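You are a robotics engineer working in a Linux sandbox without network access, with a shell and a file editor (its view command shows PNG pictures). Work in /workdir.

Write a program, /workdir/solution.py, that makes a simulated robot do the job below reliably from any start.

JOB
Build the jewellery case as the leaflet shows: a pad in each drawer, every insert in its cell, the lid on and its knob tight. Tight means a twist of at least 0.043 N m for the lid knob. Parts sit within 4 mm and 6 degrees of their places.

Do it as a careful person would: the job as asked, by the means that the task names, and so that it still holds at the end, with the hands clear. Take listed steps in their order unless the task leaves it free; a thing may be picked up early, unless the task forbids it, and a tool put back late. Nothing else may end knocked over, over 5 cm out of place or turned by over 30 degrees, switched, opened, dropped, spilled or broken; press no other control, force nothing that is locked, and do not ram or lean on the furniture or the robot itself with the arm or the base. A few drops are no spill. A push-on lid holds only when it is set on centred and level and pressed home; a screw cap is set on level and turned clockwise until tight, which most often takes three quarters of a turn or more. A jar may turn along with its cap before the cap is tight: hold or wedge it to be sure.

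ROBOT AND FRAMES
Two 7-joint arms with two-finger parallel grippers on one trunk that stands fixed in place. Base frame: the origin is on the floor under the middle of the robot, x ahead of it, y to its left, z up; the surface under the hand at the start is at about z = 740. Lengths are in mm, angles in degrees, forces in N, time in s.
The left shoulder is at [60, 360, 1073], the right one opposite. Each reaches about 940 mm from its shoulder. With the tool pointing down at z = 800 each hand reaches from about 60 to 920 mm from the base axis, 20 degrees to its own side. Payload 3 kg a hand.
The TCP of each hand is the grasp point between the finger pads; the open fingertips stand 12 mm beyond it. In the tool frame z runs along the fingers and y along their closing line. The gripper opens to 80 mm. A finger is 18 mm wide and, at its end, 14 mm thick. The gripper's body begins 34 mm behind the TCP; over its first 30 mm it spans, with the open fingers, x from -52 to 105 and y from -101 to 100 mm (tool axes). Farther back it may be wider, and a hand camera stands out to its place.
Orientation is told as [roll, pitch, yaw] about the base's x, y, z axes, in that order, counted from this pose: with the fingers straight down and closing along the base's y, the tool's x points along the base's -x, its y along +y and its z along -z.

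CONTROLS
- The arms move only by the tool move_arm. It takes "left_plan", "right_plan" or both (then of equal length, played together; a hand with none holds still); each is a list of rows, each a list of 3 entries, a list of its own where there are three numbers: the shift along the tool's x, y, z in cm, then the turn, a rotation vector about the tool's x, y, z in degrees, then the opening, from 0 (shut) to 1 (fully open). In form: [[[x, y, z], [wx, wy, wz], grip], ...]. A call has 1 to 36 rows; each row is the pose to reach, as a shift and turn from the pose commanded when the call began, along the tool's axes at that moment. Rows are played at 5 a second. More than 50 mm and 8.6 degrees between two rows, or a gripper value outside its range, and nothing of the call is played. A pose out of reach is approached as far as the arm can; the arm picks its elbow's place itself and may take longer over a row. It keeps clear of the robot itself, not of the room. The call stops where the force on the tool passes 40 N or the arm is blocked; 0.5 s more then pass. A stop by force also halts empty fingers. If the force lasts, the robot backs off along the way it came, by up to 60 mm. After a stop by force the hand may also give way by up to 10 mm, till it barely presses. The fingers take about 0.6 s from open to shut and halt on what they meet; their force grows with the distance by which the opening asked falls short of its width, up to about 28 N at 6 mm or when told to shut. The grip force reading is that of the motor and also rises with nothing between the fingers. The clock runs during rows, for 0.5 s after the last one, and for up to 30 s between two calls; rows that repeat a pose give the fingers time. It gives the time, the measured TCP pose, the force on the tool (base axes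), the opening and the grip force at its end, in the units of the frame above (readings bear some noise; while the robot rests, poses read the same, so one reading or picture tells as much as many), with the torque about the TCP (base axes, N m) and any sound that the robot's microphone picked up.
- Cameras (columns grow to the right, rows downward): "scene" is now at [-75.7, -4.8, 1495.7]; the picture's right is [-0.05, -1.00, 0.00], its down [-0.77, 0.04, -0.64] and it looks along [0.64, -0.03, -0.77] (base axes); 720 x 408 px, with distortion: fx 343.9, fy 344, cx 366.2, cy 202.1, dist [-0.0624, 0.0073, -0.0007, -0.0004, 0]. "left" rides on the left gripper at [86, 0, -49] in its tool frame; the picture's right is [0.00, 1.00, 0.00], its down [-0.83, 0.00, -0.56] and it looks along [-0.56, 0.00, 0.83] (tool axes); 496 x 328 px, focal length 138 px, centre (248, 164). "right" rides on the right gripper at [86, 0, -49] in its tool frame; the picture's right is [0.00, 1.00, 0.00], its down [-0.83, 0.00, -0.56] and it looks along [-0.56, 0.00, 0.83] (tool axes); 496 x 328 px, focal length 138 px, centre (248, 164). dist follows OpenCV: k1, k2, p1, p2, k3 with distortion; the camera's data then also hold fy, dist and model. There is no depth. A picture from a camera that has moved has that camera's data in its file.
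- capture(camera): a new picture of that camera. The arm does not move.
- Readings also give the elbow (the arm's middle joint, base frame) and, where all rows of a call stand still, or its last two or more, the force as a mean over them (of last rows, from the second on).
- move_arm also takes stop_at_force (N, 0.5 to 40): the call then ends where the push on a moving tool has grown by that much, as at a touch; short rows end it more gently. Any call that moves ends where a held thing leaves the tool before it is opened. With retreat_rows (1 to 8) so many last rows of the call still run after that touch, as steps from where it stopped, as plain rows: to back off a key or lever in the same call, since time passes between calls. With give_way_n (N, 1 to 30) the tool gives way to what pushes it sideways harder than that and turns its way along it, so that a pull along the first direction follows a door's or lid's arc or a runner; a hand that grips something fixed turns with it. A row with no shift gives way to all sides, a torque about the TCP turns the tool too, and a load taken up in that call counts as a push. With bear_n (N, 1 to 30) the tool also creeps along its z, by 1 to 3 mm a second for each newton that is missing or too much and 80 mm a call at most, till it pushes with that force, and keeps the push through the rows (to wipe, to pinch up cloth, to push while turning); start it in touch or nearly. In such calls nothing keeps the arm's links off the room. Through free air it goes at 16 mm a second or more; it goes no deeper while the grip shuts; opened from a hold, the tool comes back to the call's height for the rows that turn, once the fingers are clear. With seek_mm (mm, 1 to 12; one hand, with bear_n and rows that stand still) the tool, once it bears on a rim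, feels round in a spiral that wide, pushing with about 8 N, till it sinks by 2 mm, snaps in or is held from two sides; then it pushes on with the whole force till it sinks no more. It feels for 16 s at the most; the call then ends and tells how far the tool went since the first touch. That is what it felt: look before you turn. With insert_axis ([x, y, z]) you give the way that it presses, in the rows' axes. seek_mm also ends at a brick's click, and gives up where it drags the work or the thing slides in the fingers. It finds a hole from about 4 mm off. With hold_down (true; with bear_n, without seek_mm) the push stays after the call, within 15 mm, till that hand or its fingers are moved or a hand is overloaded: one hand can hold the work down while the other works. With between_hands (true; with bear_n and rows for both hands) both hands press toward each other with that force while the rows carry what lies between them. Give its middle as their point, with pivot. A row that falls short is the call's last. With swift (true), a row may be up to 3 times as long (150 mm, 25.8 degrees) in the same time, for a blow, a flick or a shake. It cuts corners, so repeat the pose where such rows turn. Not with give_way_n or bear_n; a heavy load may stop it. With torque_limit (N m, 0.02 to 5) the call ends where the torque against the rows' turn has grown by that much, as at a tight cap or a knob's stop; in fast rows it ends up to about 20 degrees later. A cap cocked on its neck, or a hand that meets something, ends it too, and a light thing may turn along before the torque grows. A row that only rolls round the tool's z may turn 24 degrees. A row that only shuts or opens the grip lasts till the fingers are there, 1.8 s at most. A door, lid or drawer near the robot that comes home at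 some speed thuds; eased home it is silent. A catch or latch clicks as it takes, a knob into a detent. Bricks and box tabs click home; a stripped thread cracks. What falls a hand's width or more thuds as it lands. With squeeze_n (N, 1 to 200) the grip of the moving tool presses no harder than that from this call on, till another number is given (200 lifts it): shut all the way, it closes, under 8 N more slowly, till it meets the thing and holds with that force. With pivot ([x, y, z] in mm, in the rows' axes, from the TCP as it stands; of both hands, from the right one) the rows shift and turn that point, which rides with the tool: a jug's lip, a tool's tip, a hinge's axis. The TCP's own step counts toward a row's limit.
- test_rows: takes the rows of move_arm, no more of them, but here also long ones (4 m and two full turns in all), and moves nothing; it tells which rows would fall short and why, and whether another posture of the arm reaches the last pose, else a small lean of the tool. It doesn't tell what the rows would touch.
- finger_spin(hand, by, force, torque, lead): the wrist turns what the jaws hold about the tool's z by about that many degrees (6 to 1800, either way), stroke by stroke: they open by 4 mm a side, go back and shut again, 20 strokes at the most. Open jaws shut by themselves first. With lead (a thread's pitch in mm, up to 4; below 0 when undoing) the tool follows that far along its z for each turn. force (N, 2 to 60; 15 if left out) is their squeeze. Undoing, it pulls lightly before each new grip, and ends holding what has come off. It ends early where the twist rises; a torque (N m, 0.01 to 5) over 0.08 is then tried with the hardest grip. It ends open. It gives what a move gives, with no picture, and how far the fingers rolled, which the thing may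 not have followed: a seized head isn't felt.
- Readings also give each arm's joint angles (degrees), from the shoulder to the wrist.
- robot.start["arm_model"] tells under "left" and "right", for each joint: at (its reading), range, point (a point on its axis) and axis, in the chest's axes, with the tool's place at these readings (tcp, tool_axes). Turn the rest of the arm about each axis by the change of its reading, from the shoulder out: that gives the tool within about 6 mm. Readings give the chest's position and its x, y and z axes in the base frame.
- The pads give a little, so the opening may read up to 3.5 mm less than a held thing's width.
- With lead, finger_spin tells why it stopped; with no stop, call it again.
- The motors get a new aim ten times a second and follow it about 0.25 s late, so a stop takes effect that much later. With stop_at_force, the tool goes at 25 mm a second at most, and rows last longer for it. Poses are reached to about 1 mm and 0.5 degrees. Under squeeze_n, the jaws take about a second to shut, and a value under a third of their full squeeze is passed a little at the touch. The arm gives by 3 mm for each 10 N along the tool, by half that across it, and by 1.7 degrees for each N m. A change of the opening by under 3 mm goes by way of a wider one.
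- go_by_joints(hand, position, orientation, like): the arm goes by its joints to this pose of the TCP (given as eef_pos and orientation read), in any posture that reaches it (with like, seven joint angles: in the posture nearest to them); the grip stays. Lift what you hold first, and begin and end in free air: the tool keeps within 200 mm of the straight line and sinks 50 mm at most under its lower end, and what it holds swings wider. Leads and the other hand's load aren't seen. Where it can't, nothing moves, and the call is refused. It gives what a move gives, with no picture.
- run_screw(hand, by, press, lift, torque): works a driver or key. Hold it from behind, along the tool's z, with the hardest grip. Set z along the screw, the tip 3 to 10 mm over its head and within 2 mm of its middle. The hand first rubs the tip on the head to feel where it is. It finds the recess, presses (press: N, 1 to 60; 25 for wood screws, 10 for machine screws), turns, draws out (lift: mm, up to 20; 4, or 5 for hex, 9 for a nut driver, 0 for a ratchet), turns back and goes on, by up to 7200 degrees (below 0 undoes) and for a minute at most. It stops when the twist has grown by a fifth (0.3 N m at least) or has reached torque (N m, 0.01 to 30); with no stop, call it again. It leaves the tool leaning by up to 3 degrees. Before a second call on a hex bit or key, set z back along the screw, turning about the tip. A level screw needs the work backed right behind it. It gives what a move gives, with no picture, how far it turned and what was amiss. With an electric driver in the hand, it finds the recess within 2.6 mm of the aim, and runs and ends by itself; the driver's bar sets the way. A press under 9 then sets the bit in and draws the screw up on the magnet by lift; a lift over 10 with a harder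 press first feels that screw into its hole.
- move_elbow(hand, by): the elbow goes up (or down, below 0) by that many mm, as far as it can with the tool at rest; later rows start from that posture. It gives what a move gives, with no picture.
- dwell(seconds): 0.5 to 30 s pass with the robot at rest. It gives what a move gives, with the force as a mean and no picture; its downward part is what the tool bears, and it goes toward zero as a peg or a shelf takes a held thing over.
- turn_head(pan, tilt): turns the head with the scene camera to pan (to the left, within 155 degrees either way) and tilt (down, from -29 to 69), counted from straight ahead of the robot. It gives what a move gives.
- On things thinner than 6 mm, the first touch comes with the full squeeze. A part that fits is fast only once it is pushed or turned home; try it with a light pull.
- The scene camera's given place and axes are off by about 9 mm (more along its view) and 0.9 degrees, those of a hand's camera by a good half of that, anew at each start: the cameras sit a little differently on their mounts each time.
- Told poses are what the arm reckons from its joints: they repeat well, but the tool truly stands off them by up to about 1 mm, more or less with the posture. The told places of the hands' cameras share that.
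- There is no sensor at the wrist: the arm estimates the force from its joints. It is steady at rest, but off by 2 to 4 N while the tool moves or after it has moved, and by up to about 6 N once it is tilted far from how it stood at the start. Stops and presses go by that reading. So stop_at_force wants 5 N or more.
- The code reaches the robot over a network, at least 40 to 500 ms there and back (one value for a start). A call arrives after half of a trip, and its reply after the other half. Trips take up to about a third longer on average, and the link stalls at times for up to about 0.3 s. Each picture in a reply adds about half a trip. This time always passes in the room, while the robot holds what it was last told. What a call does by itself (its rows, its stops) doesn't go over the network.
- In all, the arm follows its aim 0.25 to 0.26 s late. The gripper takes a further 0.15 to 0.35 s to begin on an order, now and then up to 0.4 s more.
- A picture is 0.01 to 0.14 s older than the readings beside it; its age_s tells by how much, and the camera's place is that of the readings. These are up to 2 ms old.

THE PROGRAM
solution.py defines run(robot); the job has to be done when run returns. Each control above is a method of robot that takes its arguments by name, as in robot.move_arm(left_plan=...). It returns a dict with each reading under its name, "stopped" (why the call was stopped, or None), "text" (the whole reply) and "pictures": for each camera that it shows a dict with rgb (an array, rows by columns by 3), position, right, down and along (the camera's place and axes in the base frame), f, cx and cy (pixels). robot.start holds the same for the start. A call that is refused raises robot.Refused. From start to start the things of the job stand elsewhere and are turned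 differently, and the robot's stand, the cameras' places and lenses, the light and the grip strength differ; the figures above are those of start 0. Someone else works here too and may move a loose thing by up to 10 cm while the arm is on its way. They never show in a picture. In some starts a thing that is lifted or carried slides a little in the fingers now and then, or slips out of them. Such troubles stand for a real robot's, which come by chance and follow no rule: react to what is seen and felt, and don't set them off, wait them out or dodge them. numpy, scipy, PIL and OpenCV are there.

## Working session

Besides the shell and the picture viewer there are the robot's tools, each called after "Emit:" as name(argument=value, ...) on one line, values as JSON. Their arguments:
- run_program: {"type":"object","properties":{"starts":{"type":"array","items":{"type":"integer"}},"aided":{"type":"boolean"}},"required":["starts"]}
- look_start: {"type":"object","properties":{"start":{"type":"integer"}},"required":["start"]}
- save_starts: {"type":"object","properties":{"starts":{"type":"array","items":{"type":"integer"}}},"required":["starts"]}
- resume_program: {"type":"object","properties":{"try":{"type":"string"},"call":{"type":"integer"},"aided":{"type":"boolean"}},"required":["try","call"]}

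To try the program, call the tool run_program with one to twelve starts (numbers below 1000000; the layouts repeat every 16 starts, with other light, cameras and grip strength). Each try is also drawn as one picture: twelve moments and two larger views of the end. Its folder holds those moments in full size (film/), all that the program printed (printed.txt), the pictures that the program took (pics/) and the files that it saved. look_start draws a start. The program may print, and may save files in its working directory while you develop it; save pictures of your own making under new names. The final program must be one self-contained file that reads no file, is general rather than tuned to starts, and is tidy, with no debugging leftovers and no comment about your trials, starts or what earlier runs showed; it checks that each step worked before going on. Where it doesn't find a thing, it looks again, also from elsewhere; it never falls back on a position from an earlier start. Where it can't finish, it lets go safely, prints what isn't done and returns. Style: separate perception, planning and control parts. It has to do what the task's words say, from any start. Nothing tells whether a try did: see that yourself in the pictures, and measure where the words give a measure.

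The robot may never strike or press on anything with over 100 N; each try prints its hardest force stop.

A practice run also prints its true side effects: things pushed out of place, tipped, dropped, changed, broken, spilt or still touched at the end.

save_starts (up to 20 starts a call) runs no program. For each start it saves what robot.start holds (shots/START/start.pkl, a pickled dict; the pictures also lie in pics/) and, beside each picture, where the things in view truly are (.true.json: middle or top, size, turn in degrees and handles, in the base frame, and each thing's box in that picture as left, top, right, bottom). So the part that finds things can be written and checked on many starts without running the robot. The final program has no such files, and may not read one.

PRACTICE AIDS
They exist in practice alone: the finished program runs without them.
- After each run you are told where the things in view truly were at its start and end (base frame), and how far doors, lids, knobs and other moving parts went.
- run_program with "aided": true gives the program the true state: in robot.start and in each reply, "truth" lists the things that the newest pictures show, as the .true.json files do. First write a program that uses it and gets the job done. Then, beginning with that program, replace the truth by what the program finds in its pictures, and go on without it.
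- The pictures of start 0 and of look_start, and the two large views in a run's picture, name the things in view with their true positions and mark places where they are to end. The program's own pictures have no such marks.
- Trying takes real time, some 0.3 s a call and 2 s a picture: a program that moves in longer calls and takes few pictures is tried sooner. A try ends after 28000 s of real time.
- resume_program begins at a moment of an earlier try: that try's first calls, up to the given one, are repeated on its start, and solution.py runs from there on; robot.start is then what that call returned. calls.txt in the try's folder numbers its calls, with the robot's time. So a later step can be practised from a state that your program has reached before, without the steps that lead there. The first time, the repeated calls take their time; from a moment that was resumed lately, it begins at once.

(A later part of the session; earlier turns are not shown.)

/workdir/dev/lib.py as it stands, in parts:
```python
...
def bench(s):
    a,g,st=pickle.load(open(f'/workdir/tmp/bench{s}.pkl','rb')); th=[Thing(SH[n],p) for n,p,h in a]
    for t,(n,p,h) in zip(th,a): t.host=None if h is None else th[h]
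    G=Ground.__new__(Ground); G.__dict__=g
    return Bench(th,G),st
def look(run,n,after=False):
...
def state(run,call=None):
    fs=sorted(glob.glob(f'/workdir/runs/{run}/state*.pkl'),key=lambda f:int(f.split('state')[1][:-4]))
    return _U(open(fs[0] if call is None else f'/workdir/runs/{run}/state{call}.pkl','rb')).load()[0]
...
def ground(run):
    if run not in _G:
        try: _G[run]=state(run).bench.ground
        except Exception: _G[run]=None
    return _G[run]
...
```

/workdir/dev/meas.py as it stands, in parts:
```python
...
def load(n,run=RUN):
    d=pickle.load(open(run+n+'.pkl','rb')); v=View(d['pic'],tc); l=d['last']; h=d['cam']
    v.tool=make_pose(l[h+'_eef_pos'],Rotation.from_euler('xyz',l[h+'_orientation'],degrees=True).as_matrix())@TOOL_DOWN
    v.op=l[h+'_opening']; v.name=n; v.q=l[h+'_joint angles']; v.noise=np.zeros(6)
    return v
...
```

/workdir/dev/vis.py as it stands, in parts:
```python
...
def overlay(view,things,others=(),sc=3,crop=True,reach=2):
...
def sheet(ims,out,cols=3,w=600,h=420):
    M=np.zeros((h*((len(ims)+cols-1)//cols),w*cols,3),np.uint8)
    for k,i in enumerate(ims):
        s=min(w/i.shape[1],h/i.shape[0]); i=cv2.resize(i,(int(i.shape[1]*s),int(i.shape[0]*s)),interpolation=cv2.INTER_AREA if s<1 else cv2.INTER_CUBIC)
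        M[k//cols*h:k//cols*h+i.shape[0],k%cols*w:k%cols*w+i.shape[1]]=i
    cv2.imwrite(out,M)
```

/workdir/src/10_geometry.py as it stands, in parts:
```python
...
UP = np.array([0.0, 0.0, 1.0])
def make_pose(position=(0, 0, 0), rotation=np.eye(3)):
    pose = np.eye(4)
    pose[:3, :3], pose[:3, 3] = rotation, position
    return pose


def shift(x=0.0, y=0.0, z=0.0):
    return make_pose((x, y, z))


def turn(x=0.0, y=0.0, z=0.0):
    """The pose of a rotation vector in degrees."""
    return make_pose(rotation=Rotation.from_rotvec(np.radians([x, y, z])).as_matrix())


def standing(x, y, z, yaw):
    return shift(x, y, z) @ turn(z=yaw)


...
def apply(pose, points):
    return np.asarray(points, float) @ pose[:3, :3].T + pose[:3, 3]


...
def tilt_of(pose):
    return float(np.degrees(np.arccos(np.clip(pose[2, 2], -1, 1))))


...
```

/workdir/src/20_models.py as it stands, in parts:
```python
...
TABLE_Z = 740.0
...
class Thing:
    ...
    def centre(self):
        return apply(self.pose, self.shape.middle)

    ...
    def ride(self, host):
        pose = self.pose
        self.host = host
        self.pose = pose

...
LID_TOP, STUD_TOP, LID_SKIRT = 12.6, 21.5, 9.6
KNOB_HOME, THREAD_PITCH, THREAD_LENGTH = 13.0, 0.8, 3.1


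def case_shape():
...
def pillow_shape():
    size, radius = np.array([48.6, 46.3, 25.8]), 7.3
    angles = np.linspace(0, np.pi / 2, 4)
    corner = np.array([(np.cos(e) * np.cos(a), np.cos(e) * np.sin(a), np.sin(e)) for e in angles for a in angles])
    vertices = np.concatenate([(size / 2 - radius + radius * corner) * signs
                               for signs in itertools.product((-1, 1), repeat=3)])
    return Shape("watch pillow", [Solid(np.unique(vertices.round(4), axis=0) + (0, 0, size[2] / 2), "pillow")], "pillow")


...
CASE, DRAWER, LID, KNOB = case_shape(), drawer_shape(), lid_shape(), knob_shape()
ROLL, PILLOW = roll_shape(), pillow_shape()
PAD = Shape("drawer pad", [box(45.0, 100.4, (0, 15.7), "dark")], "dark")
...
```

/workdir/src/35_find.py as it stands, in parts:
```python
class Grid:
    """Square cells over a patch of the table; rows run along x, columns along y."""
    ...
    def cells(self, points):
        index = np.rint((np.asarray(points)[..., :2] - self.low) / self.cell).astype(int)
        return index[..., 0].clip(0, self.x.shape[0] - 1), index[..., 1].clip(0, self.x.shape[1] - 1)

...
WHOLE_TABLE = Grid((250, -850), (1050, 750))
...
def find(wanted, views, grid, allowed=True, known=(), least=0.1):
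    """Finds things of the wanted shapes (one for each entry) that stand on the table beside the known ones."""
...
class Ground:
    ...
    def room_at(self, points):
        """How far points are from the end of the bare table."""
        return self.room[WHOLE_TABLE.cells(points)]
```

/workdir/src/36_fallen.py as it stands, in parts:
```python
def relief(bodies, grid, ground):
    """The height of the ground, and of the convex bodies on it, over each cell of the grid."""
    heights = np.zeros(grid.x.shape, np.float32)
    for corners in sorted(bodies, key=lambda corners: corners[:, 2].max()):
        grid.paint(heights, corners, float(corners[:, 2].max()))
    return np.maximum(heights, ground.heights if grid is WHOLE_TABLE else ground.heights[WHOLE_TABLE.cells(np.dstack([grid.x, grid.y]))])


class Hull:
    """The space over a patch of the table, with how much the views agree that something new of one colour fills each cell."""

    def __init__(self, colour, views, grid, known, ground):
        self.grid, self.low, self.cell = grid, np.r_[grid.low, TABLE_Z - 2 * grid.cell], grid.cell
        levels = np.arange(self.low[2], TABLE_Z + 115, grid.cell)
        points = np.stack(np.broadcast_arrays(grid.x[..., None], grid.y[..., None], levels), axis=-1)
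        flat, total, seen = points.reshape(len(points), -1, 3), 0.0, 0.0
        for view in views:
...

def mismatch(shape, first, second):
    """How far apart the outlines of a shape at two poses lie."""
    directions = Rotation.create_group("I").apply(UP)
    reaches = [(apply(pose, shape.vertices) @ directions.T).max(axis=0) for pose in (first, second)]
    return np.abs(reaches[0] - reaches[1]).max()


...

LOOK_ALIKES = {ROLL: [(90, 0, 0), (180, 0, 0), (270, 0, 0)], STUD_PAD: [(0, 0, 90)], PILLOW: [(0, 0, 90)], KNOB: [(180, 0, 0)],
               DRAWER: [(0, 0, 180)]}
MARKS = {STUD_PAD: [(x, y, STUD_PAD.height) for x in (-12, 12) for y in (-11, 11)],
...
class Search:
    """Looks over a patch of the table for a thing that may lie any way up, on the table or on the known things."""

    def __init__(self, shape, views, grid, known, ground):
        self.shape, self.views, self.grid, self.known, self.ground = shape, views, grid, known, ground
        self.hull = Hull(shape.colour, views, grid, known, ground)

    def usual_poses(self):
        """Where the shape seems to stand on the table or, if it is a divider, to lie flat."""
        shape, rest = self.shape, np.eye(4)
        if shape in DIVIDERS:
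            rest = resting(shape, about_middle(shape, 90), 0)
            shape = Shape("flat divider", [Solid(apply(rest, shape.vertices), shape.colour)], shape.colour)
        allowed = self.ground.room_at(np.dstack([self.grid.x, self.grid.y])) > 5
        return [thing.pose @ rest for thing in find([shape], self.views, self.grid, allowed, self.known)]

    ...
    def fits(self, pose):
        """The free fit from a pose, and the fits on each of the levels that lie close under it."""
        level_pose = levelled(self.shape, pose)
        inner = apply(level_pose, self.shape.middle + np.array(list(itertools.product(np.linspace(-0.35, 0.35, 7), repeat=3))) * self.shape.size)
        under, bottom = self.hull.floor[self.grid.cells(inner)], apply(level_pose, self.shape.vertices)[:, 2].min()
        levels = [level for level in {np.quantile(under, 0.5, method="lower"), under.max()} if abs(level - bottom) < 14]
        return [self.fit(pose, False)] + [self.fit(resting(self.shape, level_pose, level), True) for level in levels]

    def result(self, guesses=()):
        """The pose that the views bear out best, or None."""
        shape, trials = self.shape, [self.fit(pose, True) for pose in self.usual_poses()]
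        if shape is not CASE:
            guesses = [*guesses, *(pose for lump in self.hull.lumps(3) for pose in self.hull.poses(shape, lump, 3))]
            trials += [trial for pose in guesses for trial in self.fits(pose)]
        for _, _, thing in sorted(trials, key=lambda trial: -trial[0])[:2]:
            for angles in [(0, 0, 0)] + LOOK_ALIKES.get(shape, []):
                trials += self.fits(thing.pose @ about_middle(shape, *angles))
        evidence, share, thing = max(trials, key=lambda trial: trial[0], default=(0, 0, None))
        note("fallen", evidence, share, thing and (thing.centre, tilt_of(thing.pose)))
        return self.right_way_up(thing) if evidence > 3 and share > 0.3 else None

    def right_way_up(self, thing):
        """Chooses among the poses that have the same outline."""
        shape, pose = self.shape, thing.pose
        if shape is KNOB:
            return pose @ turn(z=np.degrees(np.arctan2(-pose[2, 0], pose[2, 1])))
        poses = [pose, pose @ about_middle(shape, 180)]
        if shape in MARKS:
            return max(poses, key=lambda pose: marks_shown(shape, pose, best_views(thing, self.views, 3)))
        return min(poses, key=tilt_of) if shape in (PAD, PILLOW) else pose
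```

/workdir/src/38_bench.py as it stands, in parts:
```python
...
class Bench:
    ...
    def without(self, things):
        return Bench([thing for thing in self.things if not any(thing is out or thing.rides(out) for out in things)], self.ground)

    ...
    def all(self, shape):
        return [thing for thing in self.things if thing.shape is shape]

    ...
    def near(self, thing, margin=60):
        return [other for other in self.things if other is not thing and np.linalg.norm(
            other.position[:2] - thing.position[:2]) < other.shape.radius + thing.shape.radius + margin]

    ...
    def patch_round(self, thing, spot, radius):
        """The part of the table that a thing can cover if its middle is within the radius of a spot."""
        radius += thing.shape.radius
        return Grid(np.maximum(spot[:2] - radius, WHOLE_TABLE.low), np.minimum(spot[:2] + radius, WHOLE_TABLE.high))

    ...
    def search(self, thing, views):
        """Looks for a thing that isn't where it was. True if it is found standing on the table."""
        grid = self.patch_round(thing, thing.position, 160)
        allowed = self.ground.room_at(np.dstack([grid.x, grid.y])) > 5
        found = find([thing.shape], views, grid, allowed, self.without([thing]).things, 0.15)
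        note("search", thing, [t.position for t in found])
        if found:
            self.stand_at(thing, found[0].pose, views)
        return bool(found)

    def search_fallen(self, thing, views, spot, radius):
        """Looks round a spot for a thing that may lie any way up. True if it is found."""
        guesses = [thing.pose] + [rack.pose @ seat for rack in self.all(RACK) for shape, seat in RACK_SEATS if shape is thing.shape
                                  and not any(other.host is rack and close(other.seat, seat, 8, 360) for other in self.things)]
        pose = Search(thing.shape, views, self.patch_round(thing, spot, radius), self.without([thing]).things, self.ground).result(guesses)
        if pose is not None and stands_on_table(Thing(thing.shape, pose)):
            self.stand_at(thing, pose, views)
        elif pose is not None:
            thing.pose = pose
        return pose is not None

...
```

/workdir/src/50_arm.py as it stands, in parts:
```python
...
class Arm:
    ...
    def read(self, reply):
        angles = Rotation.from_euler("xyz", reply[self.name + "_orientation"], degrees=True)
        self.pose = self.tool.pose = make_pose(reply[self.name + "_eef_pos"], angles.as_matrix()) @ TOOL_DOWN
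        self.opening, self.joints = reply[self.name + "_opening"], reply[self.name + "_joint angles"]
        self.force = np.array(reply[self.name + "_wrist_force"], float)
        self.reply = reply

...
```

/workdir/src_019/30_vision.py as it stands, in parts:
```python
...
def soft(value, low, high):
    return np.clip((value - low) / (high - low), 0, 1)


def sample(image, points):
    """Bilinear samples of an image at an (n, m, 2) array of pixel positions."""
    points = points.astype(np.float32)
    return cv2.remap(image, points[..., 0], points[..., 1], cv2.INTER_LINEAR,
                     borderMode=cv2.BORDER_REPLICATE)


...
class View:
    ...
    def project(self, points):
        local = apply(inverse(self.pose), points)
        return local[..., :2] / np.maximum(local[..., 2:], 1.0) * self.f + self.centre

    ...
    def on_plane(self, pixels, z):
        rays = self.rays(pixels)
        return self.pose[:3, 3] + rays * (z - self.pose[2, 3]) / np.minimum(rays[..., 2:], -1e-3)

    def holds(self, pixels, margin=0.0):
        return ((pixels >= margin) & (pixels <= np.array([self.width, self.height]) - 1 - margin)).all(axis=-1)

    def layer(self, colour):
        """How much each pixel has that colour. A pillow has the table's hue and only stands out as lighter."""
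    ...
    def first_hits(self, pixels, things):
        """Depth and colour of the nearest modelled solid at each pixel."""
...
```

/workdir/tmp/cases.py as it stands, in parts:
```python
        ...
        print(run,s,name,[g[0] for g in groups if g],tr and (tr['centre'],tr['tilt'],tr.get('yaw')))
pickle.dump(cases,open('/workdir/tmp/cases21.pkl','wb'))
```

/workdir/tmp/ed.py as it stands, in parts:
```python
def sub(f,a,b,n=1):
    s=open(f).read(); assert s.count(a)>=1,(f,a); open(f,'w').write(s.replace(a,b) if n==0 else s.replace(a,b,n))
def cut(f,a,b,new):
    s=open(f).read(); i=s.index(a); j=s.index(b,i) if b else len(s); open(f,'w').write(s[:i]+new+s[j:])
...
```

View /workdir/tmp/o.png

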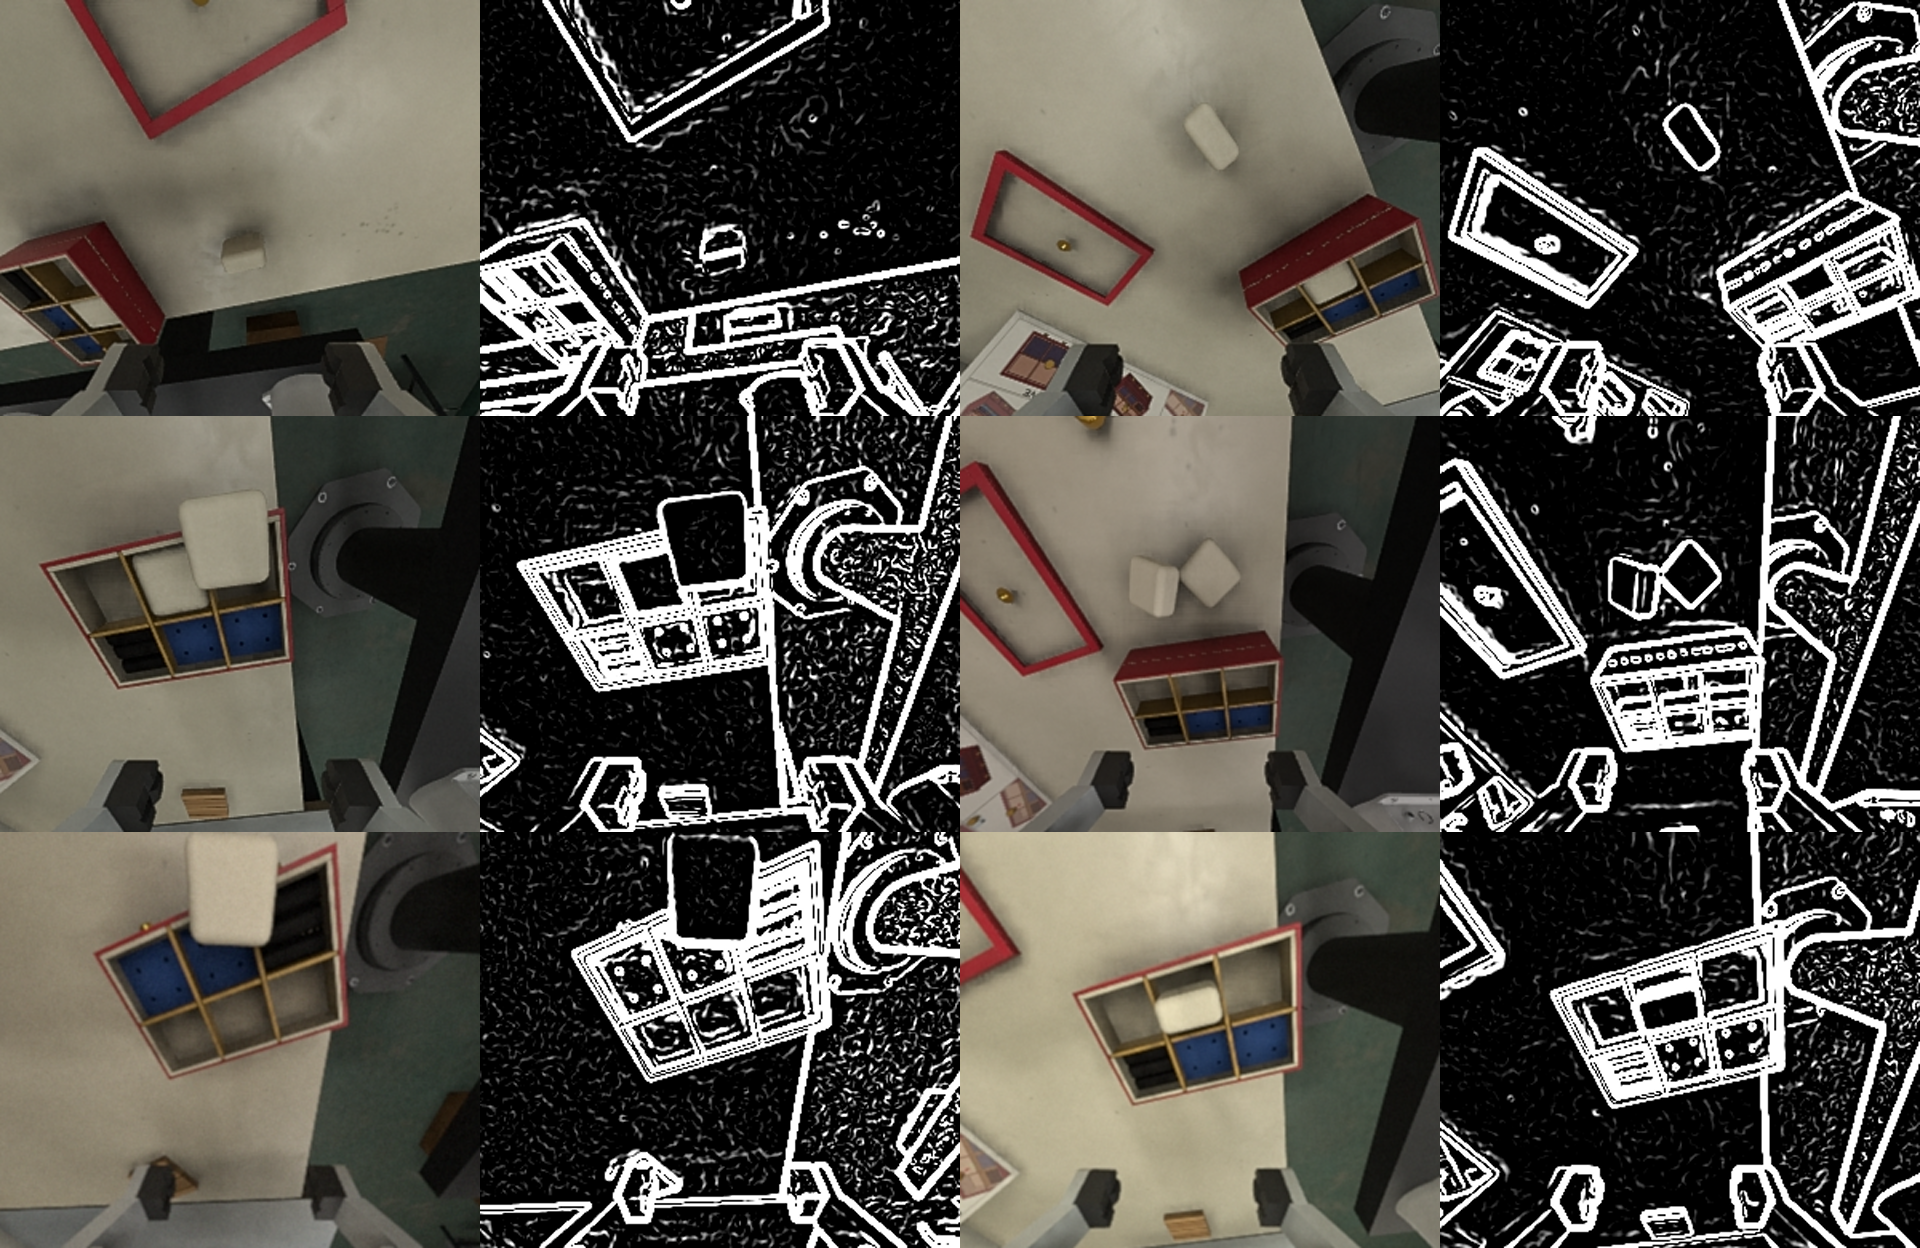

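```bash
cd /workdir && cp -r src src_021 && cat tmp/ed.py && cat > tmp/e1.py <<'E'
exec(open('/workdir/tmp/ed.py').read())
FA='/workdir/src/36_fallen.py'
cut(FA,'class Hull:','def mismatch(','''class Patch:
    """A patch of the table with the known things on it."""

    def __init__(self, grid, known, ground):
        self.grid, self.known, self.ground = grid, known, ground
        bodies = [apply(thing.pose, solid.vertices) for thing in known for solid in thing.shape.solids]
        self.floor = cv2.erode(relief(bodies, grid, ground), np.ones((2, 2), np.uint8))

    def under(self, points):
        return self.floor[self.grid.cells(points)]

    def sight(self, view, colour):
        """For each pixel: how far the known things leave the sight free for a new thing of that colour, and whether it ends off the table."""
        rows, columns = np.mgrid[0:view.height:2, 0:view.width:2] + 0.5
        pixels = np.c_[columns.ravel(), rows.ravel()]
        depth, colours = view.first_hits(pixels, self.known + view.hand)
        unclear = (colours == colour) | (colours == "hand")
        afield = (colours == "table") & (self.ground.room_at(view.on_plane(pixels, TABLE_Z)) < 1)

        def image(values):
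            return cv2.resize(values.reshape(rows.shape).astype(np.float32), (view.width, view.height), interpolation=cv2.INTER_NEAREST)

        return image(depth.clip(0, 2000)) * (1 - cv2.dilate(image(unclear), np.ones((5, 5), np.uint8))), image(afield)

    def climb(self, rating, body, turns, centres):
        """Takes a swarm of poses for a body's points uphill by random steps, from coarse to fine. Returns the best, with their scores.

        rating(blur) gives a function that scores the poses. A body that sinks into the known things loses."""
        random, arms = np.random.default_rng(0), np.sqrt(body.var(axis=0).sum() - body.var(axis=0))

        def scores(rate, turns, centres):
            axes = turns.as_matrix()
            points = body @ axes.transpose(0, 2, 1) + centres[:, None]
            return rate(axes, centres, points) - 2 * soft(self.under(points) - points[..., 2], 1, 5).mean(axis=1)

        for blur, step in ((3, 7), (1.5, 3.5), (0.7, 1.8), (0.4, 0.9)):
            rate = rating(blur)
            best = scores(rate, turns, centres)
            for _ in range(24):
                twists = Rotation.from_rotvec(0.35 * step / arms * random.normal(size=centres.shape))
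                trial = turns * twists, centres + step / 2 * random.normal(size=centres.shape)
                score = scores(rate, *trial)
                better = (score > best)[:, None]
                turns = Rotation.from_quat(np.where(better, trial[0].as_quat(), turns.as_quat()))
                centres, best = np.where(better, trial[1], centres), np.maximum(score, best)
            order = np.argsort(-best)[:len(best) // 2]
            turns, centres, best = turns[order], centres[order], best[order]
        return [(score, make_pose(centre, axes)) for score, centre, axes in zip(best, centres, turns.as_matrix())]


class Hull:
    """The space over a patch, with how much the views agree that something new of one colour fills each cell."""

    def __init__(self, colour, views, patch):
        grid = patch.grid
        self.patch, self.low, self.cell = patch, np.r_[grid.low, TABLE_Z - 2 * grid.cell], grid.cell
        levels = np.arange(self.low[2], TABLE_Z + 115, grid.cell)
        points = np.stack(np.broadcast_arrays(grid.x[..., None], grid.y[..., None], levels), axis=-1)
        flat, total, seen = points.reshape(len(points), -1, 3), 0.0, 0.0
        for view in views:
            free, afield = patch.sight(view, colour)
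            evidence, pixels = np.minimum(2.5 * view.layer(colour) - 1.5, 1 - 0.8 * afield).astype(np.float32), view.project(flat)
            weight = view.holds(pixels, 1) * (view.depth(flat) < sample(free, pixels))
            total, seen = total + weight * sample(evidence, pixels), seen + weight
        self.fill = (total / np.maximum(seen, 0.7 * len(views))).reshape(points.shape[:3]).astype(np.float32)
        self.above = levels > patch.floor[..., None] - grid.cell

    def lumps(self, count):
        """The cells of the largest filled lumps, as points."""
        labels, _ = ndimage.label((self.fill > 0.35) & self.above)
        sizes = np.bincount(labels.ravel())[1:]
        return [np.argwhere(labels == label + 1) * self.cell + self.low for label in np.argsort(-sizes)[:count] if sizes[label] > 15]

    def rating(self, blur):
        fill = ndimage.gaussian_filter(self.fill, blur)

        def rate(axes, centres, points):
            filled = ndimage.map_coordinates(fill, ((points - self.low) / self.cell).reshape(-1, 3).T, order=1, cval=-1)
            return filled.reshape(len(points), -1).mean(axis=1) - centres[:, 2] / 150

        return rate

    def poses(self, shape, lump, count):
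        """Distinct poses near a lump at which the shape lies best and lowest within the filled space."""
        random = np.random.default_rng(0)
        solids = [solid.vertices for solid in shape.solids if solid.colour == shape.colour]
        body = np.array([random.dirichlet((1, 1)) @ random.choice(solids[k % len(solids)], 2) for k in range(96)]) - shape.middle
        swarm = 1600 if shape.radius > 45 else 700
        leans = Rotation.from_rotvec(np.radians(18) * random.normal(size=(swarm, 3))) * Rotation.from_euler("z", random.uniform(0, 7, (swarm, 1)))
        turns = leans if shape in (CASE, LID, DRAWER) else Rotation.random(swarm, random_state=random)
        centres, found = random.choice(lump, swarm) - turns.apply(random.choice(body, swarm)), []
        for _, frame_at_middle in self.patch.climb(self.rating, body, turns, centres):
            pose = frame_at_middle @ shift(*-shape.middle)
            if len(found) < count and all(mismatch(shape, pose, other) > 4 for other in found):
                found.append(pose)
        return found


class PillowSearch:
    """Looks over a patch for a pillow. It has the table's colour, so only the faint edges round it give it away."""

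    CORE = PILLOW.size / 2 - PILLOW_ROUNDING
    BODY = np.array(list(itertools.product(*[(-1, -0.5, 0, 0.5, 1)] * 2, (-1, 1)))) * (CORE + 3)

    def __init__(self, views, patch):
        self.views, self.patch = views, patch
        self.sights = [patch.sight(view, PILLOW.colour)[0] for view in views]
        self.clues = [self._clues(view) for view in views]

    @staticmethod
    def _clues(view):
        """For each pixel: the doubled direction of an edge there, as two numbers, and how little it looks like a pillow."""
        light = np.log(cv2.GaussianBlur(view.image.mean(axis=2), (0, 0), 1.0) + 0.05)
        slope = cv2.Scharr(light, cv2.CV_32F, 1, 0, scale=1 / 32) + 1j * cv2.Scharr(light, cv2.CV_32F, 0, 1, scale=1 / 32)
        strength = np.abs(slope) + 1e-6
        ridge = soft(strength - cv2.GaussianBlur(strength.clip(0, 0.06), (0, 0), 2.5), 0.002, 0.012)
        edge = ridge * soft(strength / cv2.dilate(strength, np.ones((3, 3))), 0.5, 0.9) * (slope / strength) ** 2
        unlike = np.max([*view.colours.values(), soft(-view.brightness, -0.45, -0.3), soft(strength, 0.07, 0.14)], axis=0)
        return np.dstack([edge.real, edge.imag, unlike]).astype(np.float32)

    def outline(self, view, axes, centres):
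        """For each pose, rows of points along the six edges that bound the pillow in a view."""
        eye, along = np.einsum("nji,nj->ni", axes, view.pose[:3, 3] - centres)[:, None], np.repeat(np.eye(3), 2, axis=0)
        middle = np.zeros(3)
        for _ in range(2):
            outward = np.cross(along, eye - middle) * np.array([1, -1] * 3)[:, None]
            middle = np.sign(outward) * self.CORE + PILLOW_ROUNDING * outward / np.linalg.norm(outward, axis=2, keepdims=True)
        points = middle[:, :, None] + (along * self.CORE)[:, None] * np.linspace(-1, 1, 5)[:, None]
        return points @ axes.transpose(0, 2, 1)[:, None] + centres[:, None, None]

    def rating(self, blur):
        blurred = [cv2.GaussianBlur(clues, (0, 0), (1.3 * blur)) * np.float32([1 + blur / 2, 1 + blur / 2, 1]) for clues in self.clues]

        def rate(axes, centres, points):
            total, seen = 0.0, 0.0
            for view, clues, sight in zip(self.views, blurred, self.sights):
                rim = self.outline(view, axes, centres)
                spots = np.concatenate([rim.reshape(len(rim), -1, 3), points], axis=1)
                pixels = view.project(spots)
                shown, values = view.holds(pixels, 2) * (view.depth(spots) < sample(sight, pixels)), sample(clues, pixels)
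                runs = np.repeat((pixels[:, 4:30:5] - pixels[:, 0:30:5]) @ (1, 1j), 5, axis=1)
                agreement = -((values[:, :30, :2] @ (1, -1j)) * runs ** 2).real / (np.abs(runs) + 1e-6)
                total += (agreement * shown[:, :30]).sum(axis=1) / np.abs(runs).sum(axis=1) - 2 * (values[..., 2] * shown)[:, 30:].mean(axis=1)
                seen += shown.mean(axis=1)
            return total / np.maximum(seen, 0.85 * len(self.views))

        return rate

    def result(self, guesses=()):
        """The pose that the views bear out best, or None."""
        grid, random, count = self.patch.grid, np.random.default_rng(0), 24000
        lying = Rotation.from_euler("z", random.uniform(0, 7, (count, 1))) * Rotation.create_group("O")[random.integers(24, size=count)]
        turns = Rotation.from_rotvec(random.normal(size=(count, 3)) * random.choice((0, 0.4), (count, 1))) * lying
        centres = np.c_[random.uniform(grid.low + 25, grid.high - 25, (count, 2)), np.zeros(count)]
        points = self.BODY @ turns.as_matrix().transpose(0, 2, 1) + centres[:, None]
        lifts = np.sort(self.patch.under(points) - points[..., 2], axis=1)[np.arange(count), random.choice((-1, -12), count)] + 4
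        centres[:, 2], points = lifts, points + lifts[:, None, None] * UP
        best = np.argsort(-self.rating(3)(turns.as_matrix(), centres, points))[:1200]
        rated = self.patch.climb(self.rating, self.BODY, turns[best], centres[best])
        self.rated = rated
        score, frame_at_middle = rated[0]
        note("fallen", score, frame_at_middle[:3, 3], tilt_of(frame_at_middle))
        return min((frame_at_middle @ turn(x=flip) @ shift(*-PILLOW.middle) for flip in (0, 180)), key=tilt_of) if score > 0.2 else None


''')
sub(FA,'''    def __init__(self, shape, views, grid, known, ground):
        self.shape, self.views, self.grid, self.known, self.ground = shape, views, grid, known, ground
        self.hull = Hull(shape.colour, views, grid, known, ground)
''','''    def __init__(self, shape, views, patch):
        self.shape, self.views, self.patch, self.known = shape, views, patch, patch.known
''')
sub(FA,'''        allowed = self.ground.room_at(np.dstack([self.grid.x, self.grid.y])) > 5
        return [thing.pose @ rest for thing in find([shape], self.views, self.grid, allowed, self.known)]''','''        return [thing.pose @ rest for thing in self.patch.find(shape, self.views)]''')
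sub(FA,'''    def sight(self, view, colour):''','''    def find(self, shape, views, least=0.1):
        """The thing of that shape that stands on the bare table here, in a list; it is empty if there is none."""
        allowed = self.ground.room_at(np.dstack([self.grid.x, self.grid.y])) > 5
        return find([shape], views, self.grid, allowed, self.known, least)

    def sight(self, view, colour):''')
sub(FA,"self.hull.floor[self.grid.cells(inner)]","self.patch.under(inner)")
sub(FA,'''        if shape is not CASE:
            guesses = [*guesses, *(pose for lump in self.hull.lumps(3) for pose in self.hull.poses(shape, lump, 3))]
            trials += [trial for pose in guesses for trial in self.fits(pose)]
''','''        hull = Hull(shape.colour, self.views, self.patch)
        guesses = [*guesses, *(pose for lump in hull.lumps(3) for pose in hull.poses(shape, lump, 3))]
        trials += [trial for pose in guesses for trial in self.fits(pose)]
''')
sub(FA,"STUD_PAD: [(0, 0, 90)], PILLOW: [(0, 0, 90)], KNOB: [(180, 0, 0)],\n               DRAWER: [(0, 0, 180)]}","STUD_PAD: [(0, 0, 90)], KNOB: [(180, 0, 0)], DRAWER: [(0, 0, 180)]}")
sub(FA,"if shape in (PAD, PILLOW) else pose","if shape is PAD else pose")
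sub(M,"size, radius = np.array([48.6, 46.3, 25.8]), 7.3","size, radius = np.array([48.6, 46.3, 25.8]), PILLOW_ROUNDING")
sub(M,"KNOB_HOME, THREAD_PITCH, THREAD_LENGTH = 13.0, 0.8, 3.1\n","KNOB_HOME, THREAD_PITCH, THREAD_LENGTH = 13.0, 0.8, 3.1\nPILLOW_ROUNDING = 7.3\n")
sub(B,'''        return Grid(np.maximum(spot[:2] - radius, WHOLE_TABLE.low), np.minimum(spot[:2] + radius, WHOLE_TABLE.high))''',
'''        grid = Grid(np.maximum(spot[:2] - radius, WHOLE_TABLE.low), np.minimum(spot[:2] + radius, WHOLE_TABLE.high))
        return Patch(grid, self.without([thing]).things, self.ground)''')
sub(B,'''        grid = self.patch_round(thing, thing.position, 160)
        allowed = self.ground.room_at(np.dstack([grid.x, grid.y])) > 5
        found = find([thing.shape], views, grid, allowed, self.without([thing]).things, 0.15)
''','''        found = self.patch_round(thing, thing.position, 160).find(thing.shape, views, 0.15)
''')
sub(B,'''        pose = Search(thing.shape, views, self.patch_round(thing, spot, radius), self.without([thing]).things, self.ground).result(guesses)
''','''        patch = self.patch_round(thing, spot, radius)
        pose = PillowSearch(views, patch).result() if thing.shape is PILLOW else Search(thing.shape, views, patch).result(guesses)
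''')
E
python tmp/e1.py && cat > tmp/f2.py <<'E'
exec(open('/workdir/dev/lib.py').read())
np.set_printoptions(precision=1,suppress=True,linewidth=200)
last=[None]
def note(*a): last[0]=a
ims=[]
cases=[c for f in glob.glob('/workdir/tmp/cases*.pkl') for c in pickle.load(open(f,'rb')) if sys.argv[1] in c['name'] and (len(sys.argv)<3 or any(k in f"{c['run'][-2:]}@{c['state']}" for k in sys.argv[2:]))]
part=int(os.environ.get('PART',-1))
for c in cases if part<0 else cases[part::2]:
    b=state(c['run'],c['state']); th=b.bench.things[c['idx']]; th.ride(None); tr=c['truth']; out=f"{c['run'][-2:]}@{c['state']} {c['name']} true z{tr and tr['centre'][2]-740} t{tr and tr['tilt']}"
    far=[look(c['run'],n)[0] for n in c['groups'][0]]; near=[look(c['run'],n)[0] for n in c['groups'][-1]]
    for vs,spot,r in((far,np.r_[th.centre[:2],740],160),(near+far[:1],None,30)):
        t0=time.time(); ok=b.bench.search_fallen(th,vs,th.centre if spot is None else spot,r)
        out+=f" | {ok} {last[0][1]:.2f} err {np.round(th.centre-(tr['centre'] if tr else 0)).astype(int).tolist()} t{tilt_of(th.pose):.0f} {time.time()-t0:.0f}s"
    print(out,flush=True)
    ims.append(overlay(near[min(1,len(near)-1)],[th],[t for t in b.bench.things if t is not th],4,True))
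sheet(ims,'/workdir/tmp/o%s.png'%('' if part<0 else part),8,240,200)
E
export OMP_NUM_THREADS=1 OPENBLAS_NUM_THREADS=1; (PART=0 python tmp/f2.py pillow > tmp/a0.txt 2>&1 & PART=1 python tmp/f2.py pillow > tmp/a1.txt 2>&1; wait); cat tmp/a0.txt tmp/a1.txt
```

```text
def sub(f,a,b,n=1):
    s=open(f).read(); assert s.count(a)>=1,(f,a); open(f,'w').write(s.replace(a,b) if n==0 else s.replace(a,b,n))
def cut(f,a,b,new):
    s=open(f).read(); i=s.index(a); j=s.index(b,i) if b else len(s); open(f,'w').write(s[:i]+new+s[j:])
G,M,V,F,B,R,P,A,C=['/workdir/src/'+n+'.py' for n in '10_geometry 20_models 30_vision 35_find 38_bench 40_reach 42_plan 50_arm 60_build'.split()]
D='/workdir/dev/debug.py'
J='/workdir/src/70_job.py'
35@467 watch pillow true z13.0 t180 | True 0.35 err [4, -2, 10] t36 4s | True 0.47 err [0, 1, 0] t0 5s
38@558 watch pillow true z24.0 t140 | True 0.29 err [16, -5, 17] t39 4s | True 0.25 err [0, -2, 8] t45 5s
39@561 watch pillow true z82.0 t4 | False 0.14 err [-1, 62, 11] t0 4s | False 0.18 err [-1, 62, 11] t0 4s
39@685 watch pillow true z63.0 t40 | False 0.15 err [-2, 1, 32] t0 4s | True 0.43 err [-1, 0, 2] t44 5s
40@527 watch pillow true z62.0 t90 | False 0.13 err [-3, -3, 32] t0 4s | True 0.41 err [0, 0, 1] t90 5s
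40@596 watch pillow true z13.0 t0 | True 0.45 err [-2, -2, 15] t42 4s | True 0.53 err [-1, 0, 0] t0 4s
42@637 watch pillow true z13.0 t0 | True 0.47 err [2, 3, 13] t35 4s | True 0.45 err [-2, -1, 4] t31 5s
43@584 watch pillow true z23.0 t90 | True 0.34 err [-2, 0, -3] t90 4s | True 0.45 err [2, -1, 1] t83 5s
43@732 watch pillow true z13.0 t0 | True 0.50 err [-3, 0, 10] t42 4s | True 0.49 err [-1, 0, 0] t0 4s
37@576 watch pillow true z13.0 t0 | True 0.23 err [-27, 72, 9] t80 4s | False 0.18 err [-27, 72, 9] t80 5s
38@583 watch pillow true z24.0 t140 | True 0.29 err [130, 34, -11] t0 4s | True 0.30 err [123, 37, -3] t2 5s
39@631 watch pillow true z13.0 t0 | True 0.50 err [2, 1, 13] t37 4s | True 0.56 err [1, 0, 11] t39 4s
39@713 watch pillow true zNone tNone | True 0.51 err [690, -153, 767] t35 4s | True 0.47 err [693, -154, 752] t6 5s
40@566 watch pillow true z62.0 t90 | False 0.14 err [-2, -4, -10] t0 4s | True 0.40 err [0, 0, 1] t89 5s
40@643 watch pillow true z13.0 t0 | True 0.37 err [-1, -2, 15] t61 4s | True 0.38 err [-4, -5, 6] t15 4s
43@540 watch pillow true z81.0 t4 | True 0.44 err [-1, -1, 0] t12 4s | True 0.57 err [-1, -1, 1] t5 5s
43@701 watch pillow true z23.0 t90 | True 0.30 err [140, -22, -6] t15 4s | True 0.32 err [137, -22, -6] t7 5s
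43@762 watch pillow true z13.0 t0 | True 0.42 err [0, 0, 14] t36 4s | True 0.47 err [-1, -1, 0] t0 4s
```

```bash
cd /workdir && cat > tmp/f3.py <<'E'
exec(open('/workdir/dev/lib.py').read())
np.set_printoptions(precision=2,suppress=True,linewidth=200)
ims=[]
for c in [c for c in pickle.load(open('/workdir/tmp/cases21.pkl','rb')) if 'pillow' in c['name'] and any(k in f"{c['run'][-2:]}@{c['state']}" for k in sys.argv[1:])]:
    b=state(c['run'],c['state']); th=b.bench.things[c['idx']]; th.ride(None); tr=c['truth']
    vs=[look(c['run'],n)[0] for n in c['groups'][0]]
    S=PillowSearch(vs,b.bench.patch_round(th,th.centre,160)); p=standing(*tr['centre'],tr['yaw']); S.result(); q=S.rated[0][1]
    for blur in(3,1.5,.7,.4): print(c['state'],blur,[S.rating(blur)(x[None,:3,:3],x[None,:3,3],apply(x,S.BODY)[None]).round(2) for x in(p,q)])
    for v,cl in zip(vs,S.clues):
        im=(np.dstack([np.hypot(cl[...,0],cl[...,1])]*2+[cl[...,2]])*200).astype(np.uint8); k=6; im=cv2.resize(im,None,fx=k,fy=k,interpolation=cv2.INTER_CUBIC)
        for x,col in((p,(0,255,0)),(q,(255,0,255))):
            for u in v.project(S.outline(v,x[None,:3,:3],x[None,:3,3]).reshape(-1,3)): cv2.circle(im,tuple(((u+.5)*k).astype(int)),3,col,-1)
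        m=((v.project(p[:3,3])+.5)*k).astype(int); im=cv2.copyMakeBorder(im,400,400,400,400,0); ims.append(im[m[1]+200:m[1]+600,m[0]+200:m[0]+600])
sheet(ims,'/workdir/tmp/o.png',4,400,400)
E
python tmp/f3.py 40@596 39@561 37@576
```

```text
576 3 [array([-0.02]), array([0.08])]
576 1.5 [array([0.03]), array([0.15])]
576 0.7 [array([0.06]), array([0.2])]
576 0.4 [array([0.09]), array([0.23])]
561 3 [array([0.01]), array([0.06])]
561 1.5 [array([0.18]), array([0.09])]
561 0.7 [array([0.33]), array([0.12])]
561 0.4 [array([0.38]), array([0.14])]
596 3 [array([0.25]), array([0.25])]
596 1.5 [array([0.26]), array([0.34])]
596 0.7 [array([0.3]), array([0.42])]
596 0.4 [array([0.32]), array([0.45])]
```

View /workdir/tmp/o.png

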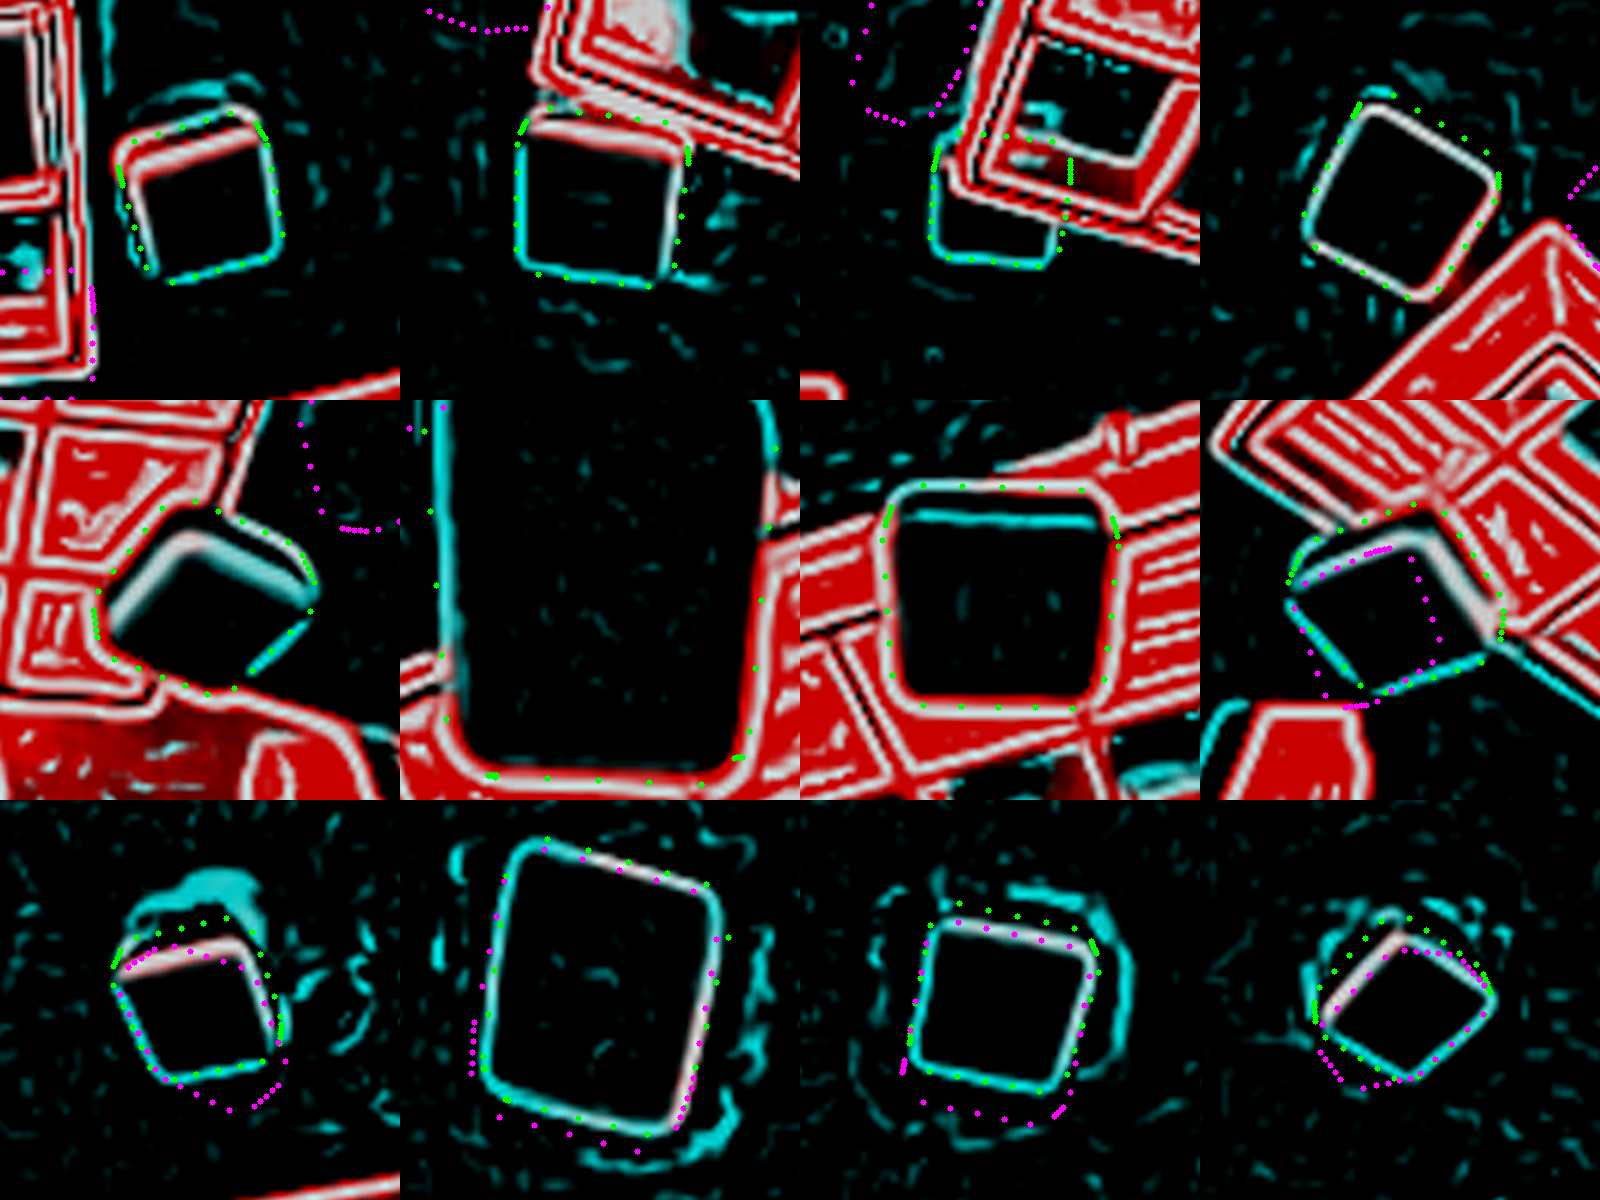

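```bash
cd /workdir && cat > tmp/e2.py <<'E'
exec(open('/workdir/tmp/ed.py').read())
FA='/workdir/src/36_fallen.py'
cut(FA,'class PillowSearch:','    def result(self, guesses=()):','''def face_points(axis):
    """On the pillow's face that looks along an axis: 16 points round its rim, the same a step inward, and 9 within."""
    (a, b, depth), steps = np.roll(PILLOW.size / 2, -axis - 1), (-0.66, -0.22, 0.22, 0.66)
    rims = [[(side * (a - inset), b * step) for side in (-1, 1) for step in steps]
            + [(a * step, side * (b - inset)) for side in (-1, 1) for step in steps] for inset in (1.4, 2.4)]
    flat = np.array(rims[0] + rims[1] + list(itertools.product((7 - a, 0, a - 7), (7 - b, 0, b - 7))))
    return np.roll(np.c_[flat, np.full(len(flat), depth - 3)], axis + 1, axis=1)


class PillowSearch:
    """Looks over a patch for a pillow. It has the table's colour, so only the faint rims of its lit faces give it away."""

    FACES = np.array([face_points(axis) for axis in range(3)])
    BODY = np.array(list(itertools.product(*[(-1, -0.5, 0, 0.5, 1)] * 2, (-1, 1)))) * (PILLOW.size / 2 - 2.5)

    def __init__(self, views, patch):
        self.views, self.patch = views, patch
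        self.sights = [patch.sight(view, PILLOW.colour)[0] for view in views]
        self.clues = [self._clues(view) for view in views]

    @staticmethod
    def _clues(view):
        """For each pixel: the direction to the lighter side of an edge there, and how little it looks like a lit face."""
        light = np.log(cv2.GaussianBlur(view.image.mean(axis=2), (0, 0), 1.0) + 0.05)
        slope = np.dstack([cv2.Scharr(light, cv2.CV_32F, *d, scale=1 / 32) for d in ((1, 0), (0, 1))])
        strength = np.linalg.norm(slope, axis=2) + 1e-6
        ridge = soft(strength - cv2.GaussianBlur(strength.clip(0, 0.06), (0, 0), 2.5), 0.002, 0.016)
        ridge *= soft(strength / cv2.dilate(strength, np.ones((3, 3))), 0.5, 0.9)
        unlike = np.max([*view.colours.values(), soft(-view.brightness, -0.8, -0.5), soft(strength, 0.05, 0.12)], axis=0)
        return np.dstack([slope * (ridge / strength)[..., None], unlike]).astype(np.float32)

    def rating(self, blur):
        blurred = [np.dstack([cv2.GaussianBlur(clues[..., :2], (0, 0), 1.3 * blur) * (0.8 + 0.7 * blur), clues[..., 2]]) for clues in self.clues]

        def rate(axes, centres, _):
            faces = (self.FACES * np.sign(axes[:, 2])[..., None, None]) @ axes.transpose(0, 2, 1)[:, None] + centres[:, None, None]
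            faces, light, total, seen = faces.reshape(len(axes), -1, 3), soft(np.abs(axes[:, 2]), 0.35, 0.8), 0.0, 0.0
            for view, clues, sight in zip(self.views, blurred, self.sights):
                pixels = view.project(faces)
                shown = view.holds(pixels, 2) * (view.depth(faces) < sample(sight, pixels) + 3)
                values, pixels = (array.reshape(len(axes), 3, 41, -1) for array in (sample(clues, pixels) * shown[..., None], pixels))
                inward = pixels[:, :, 16:32] - pixels[:, :, :16]
                agreement = (values[:, :, :16, :2] * inward).sum(axis=3) / (np.linalg.norm(inward, axis=3) + 1e-6)
                total += np.maximum(agreement, -0.3 * agreement).mean(axis=2) - values[:, :, 32:, 2].mean(axis=2)
                seen += shown.reshape(len(axes), 3, 41).mean(axis=2)
            return (total / np.maximum(seen, 0.8 * len(self.views)) * light).sum(axis=1) / light.sum(axis=1) ** 0.7

        return rate

''')
sub(FA,"random.choice((-1, -12), count)] + 4","random.choice((-1, -12), count)] + 2")
sub(M,"size, radius = np.array([48.6, 46.3, 25.8]), PILLOW_ROUNDING","size, radius = np.array([48.6, 46.3, 25.8]), 7.3")
sub(M,"PILLOW_ROUNDING = 7.3\n","")
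E
python tmp/e2.py; cat > tmp/p2.sh <<'E'
export OMP_NUM_THREADS=1 OPENBLAS_NUM_THREADS=1; (PART=0 python tmp/f2.py "$@" > tmp/a0.txt 2>&1 & PART=1 python tmp/f2.py "$@" > tmp/a1.txt 2>&1; wait); cat tmp/a0.txt tmp/a1.txt
E
chmod +x tmp/p2.sh; tmp/p2.sh pillow
```

```text
35@467 watch pillow true z13.0 t180 | True 0.71 err [0, 3, 0] t0 5s | True 0.57 err [0, 1, -1] t5 6s
38@558 watch pillow true z24.0 t140 | True 0.49 err [-2, 0, -1] t48 5s | True 0.44 err [-1, -1, -2] t46 6s
39@561 watch pillow true z82.0 t4 | True 0.60 err [-1, 1, 0] t5 5s | True 0.50 err [-1, 1, 0] t6 6s
39@685 watch pillow true z63.0 t40 | True 0.21 err [2, -6, -3] t86 5s | True 0.46 err [1, -3, -2] t14 6s
40@527 watch pillow true z62.0 t90 | True 0.64 err [-1, -1, 0] t89 5s | True 0.53 err [0, -1, 1] t83 6s
40@596 watch pillow true z13.0 t0 | True 0.81 err [-1, -1, 0] t0 5s | True 0.73 err [0, 0, 0] t0 6s
42@637 watch pillow true z13.0 t0 | True 0.79 err [0, 1, 0] t0 5s | True 0.68 err [0, 1, -2] t3 6s
43@584 watch pillow true z23.0 t90 | True 0.71 err [-3, 2, -2] t90 5s | True 0.44 err [-2, -1, -2] t89 6s
43@732 watch pillow true z13.0 t0 | True 0.79 err [-1, 0, 0] t0 4s | True 0.70 err [-1, -1, 0] t0 6s
37@576 watch pillow true z13.0 t0 | True 0.66 err [-1, 2, 0] t0 5s | True 0.62 err [0, 0, 0] t0 6s
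38@583 watch pillow true z24.0 t140 | True 0.45 err [-2, 1, -1] t52 5s | True 0.40 err [-1, 0, -2] t45 5s
39@631 watch pillow true z13.0 t0 | True 0.87 err [-1, 0, -2] t4 5s | True 0.84 err [-1, 0, 0] t0 6s
39@713 watch pillow true zNone tNone | True 0.90 err [693, -155, 753] t0 5s | True 0.72 err [693, -155, 753] t0 6s
40@566 watch pillow true z62.0 t90 | True 0.63 err [-1, 0, 0] t90 5s | True 0.48 err [0, -2, 1] t81 6s
40@643 watch pillow true z13.0 t0 | True 0.75 err [0, 2, 0] t0 5s | True 0.45 err [-1, 1, 0] t0 6s
43@540 watch pillow true z81.0 t4 | True 0.65 err [-4, -1, -1] t5 5s | True 0.53 err [-5, -1, -3] t8 6s
43@701 watch pillow true z23.0 t90 | True 0.74 err [-1, 0, -2] t88 5s | True 0.47 err [-1, -2, 0] t85 6s
43@762 watch pillow true z13.0 t0 | True 0.84 err [-2, 0, 0] t0 4s | True 0.69 err [-2, 0, 0] t0 6s
```

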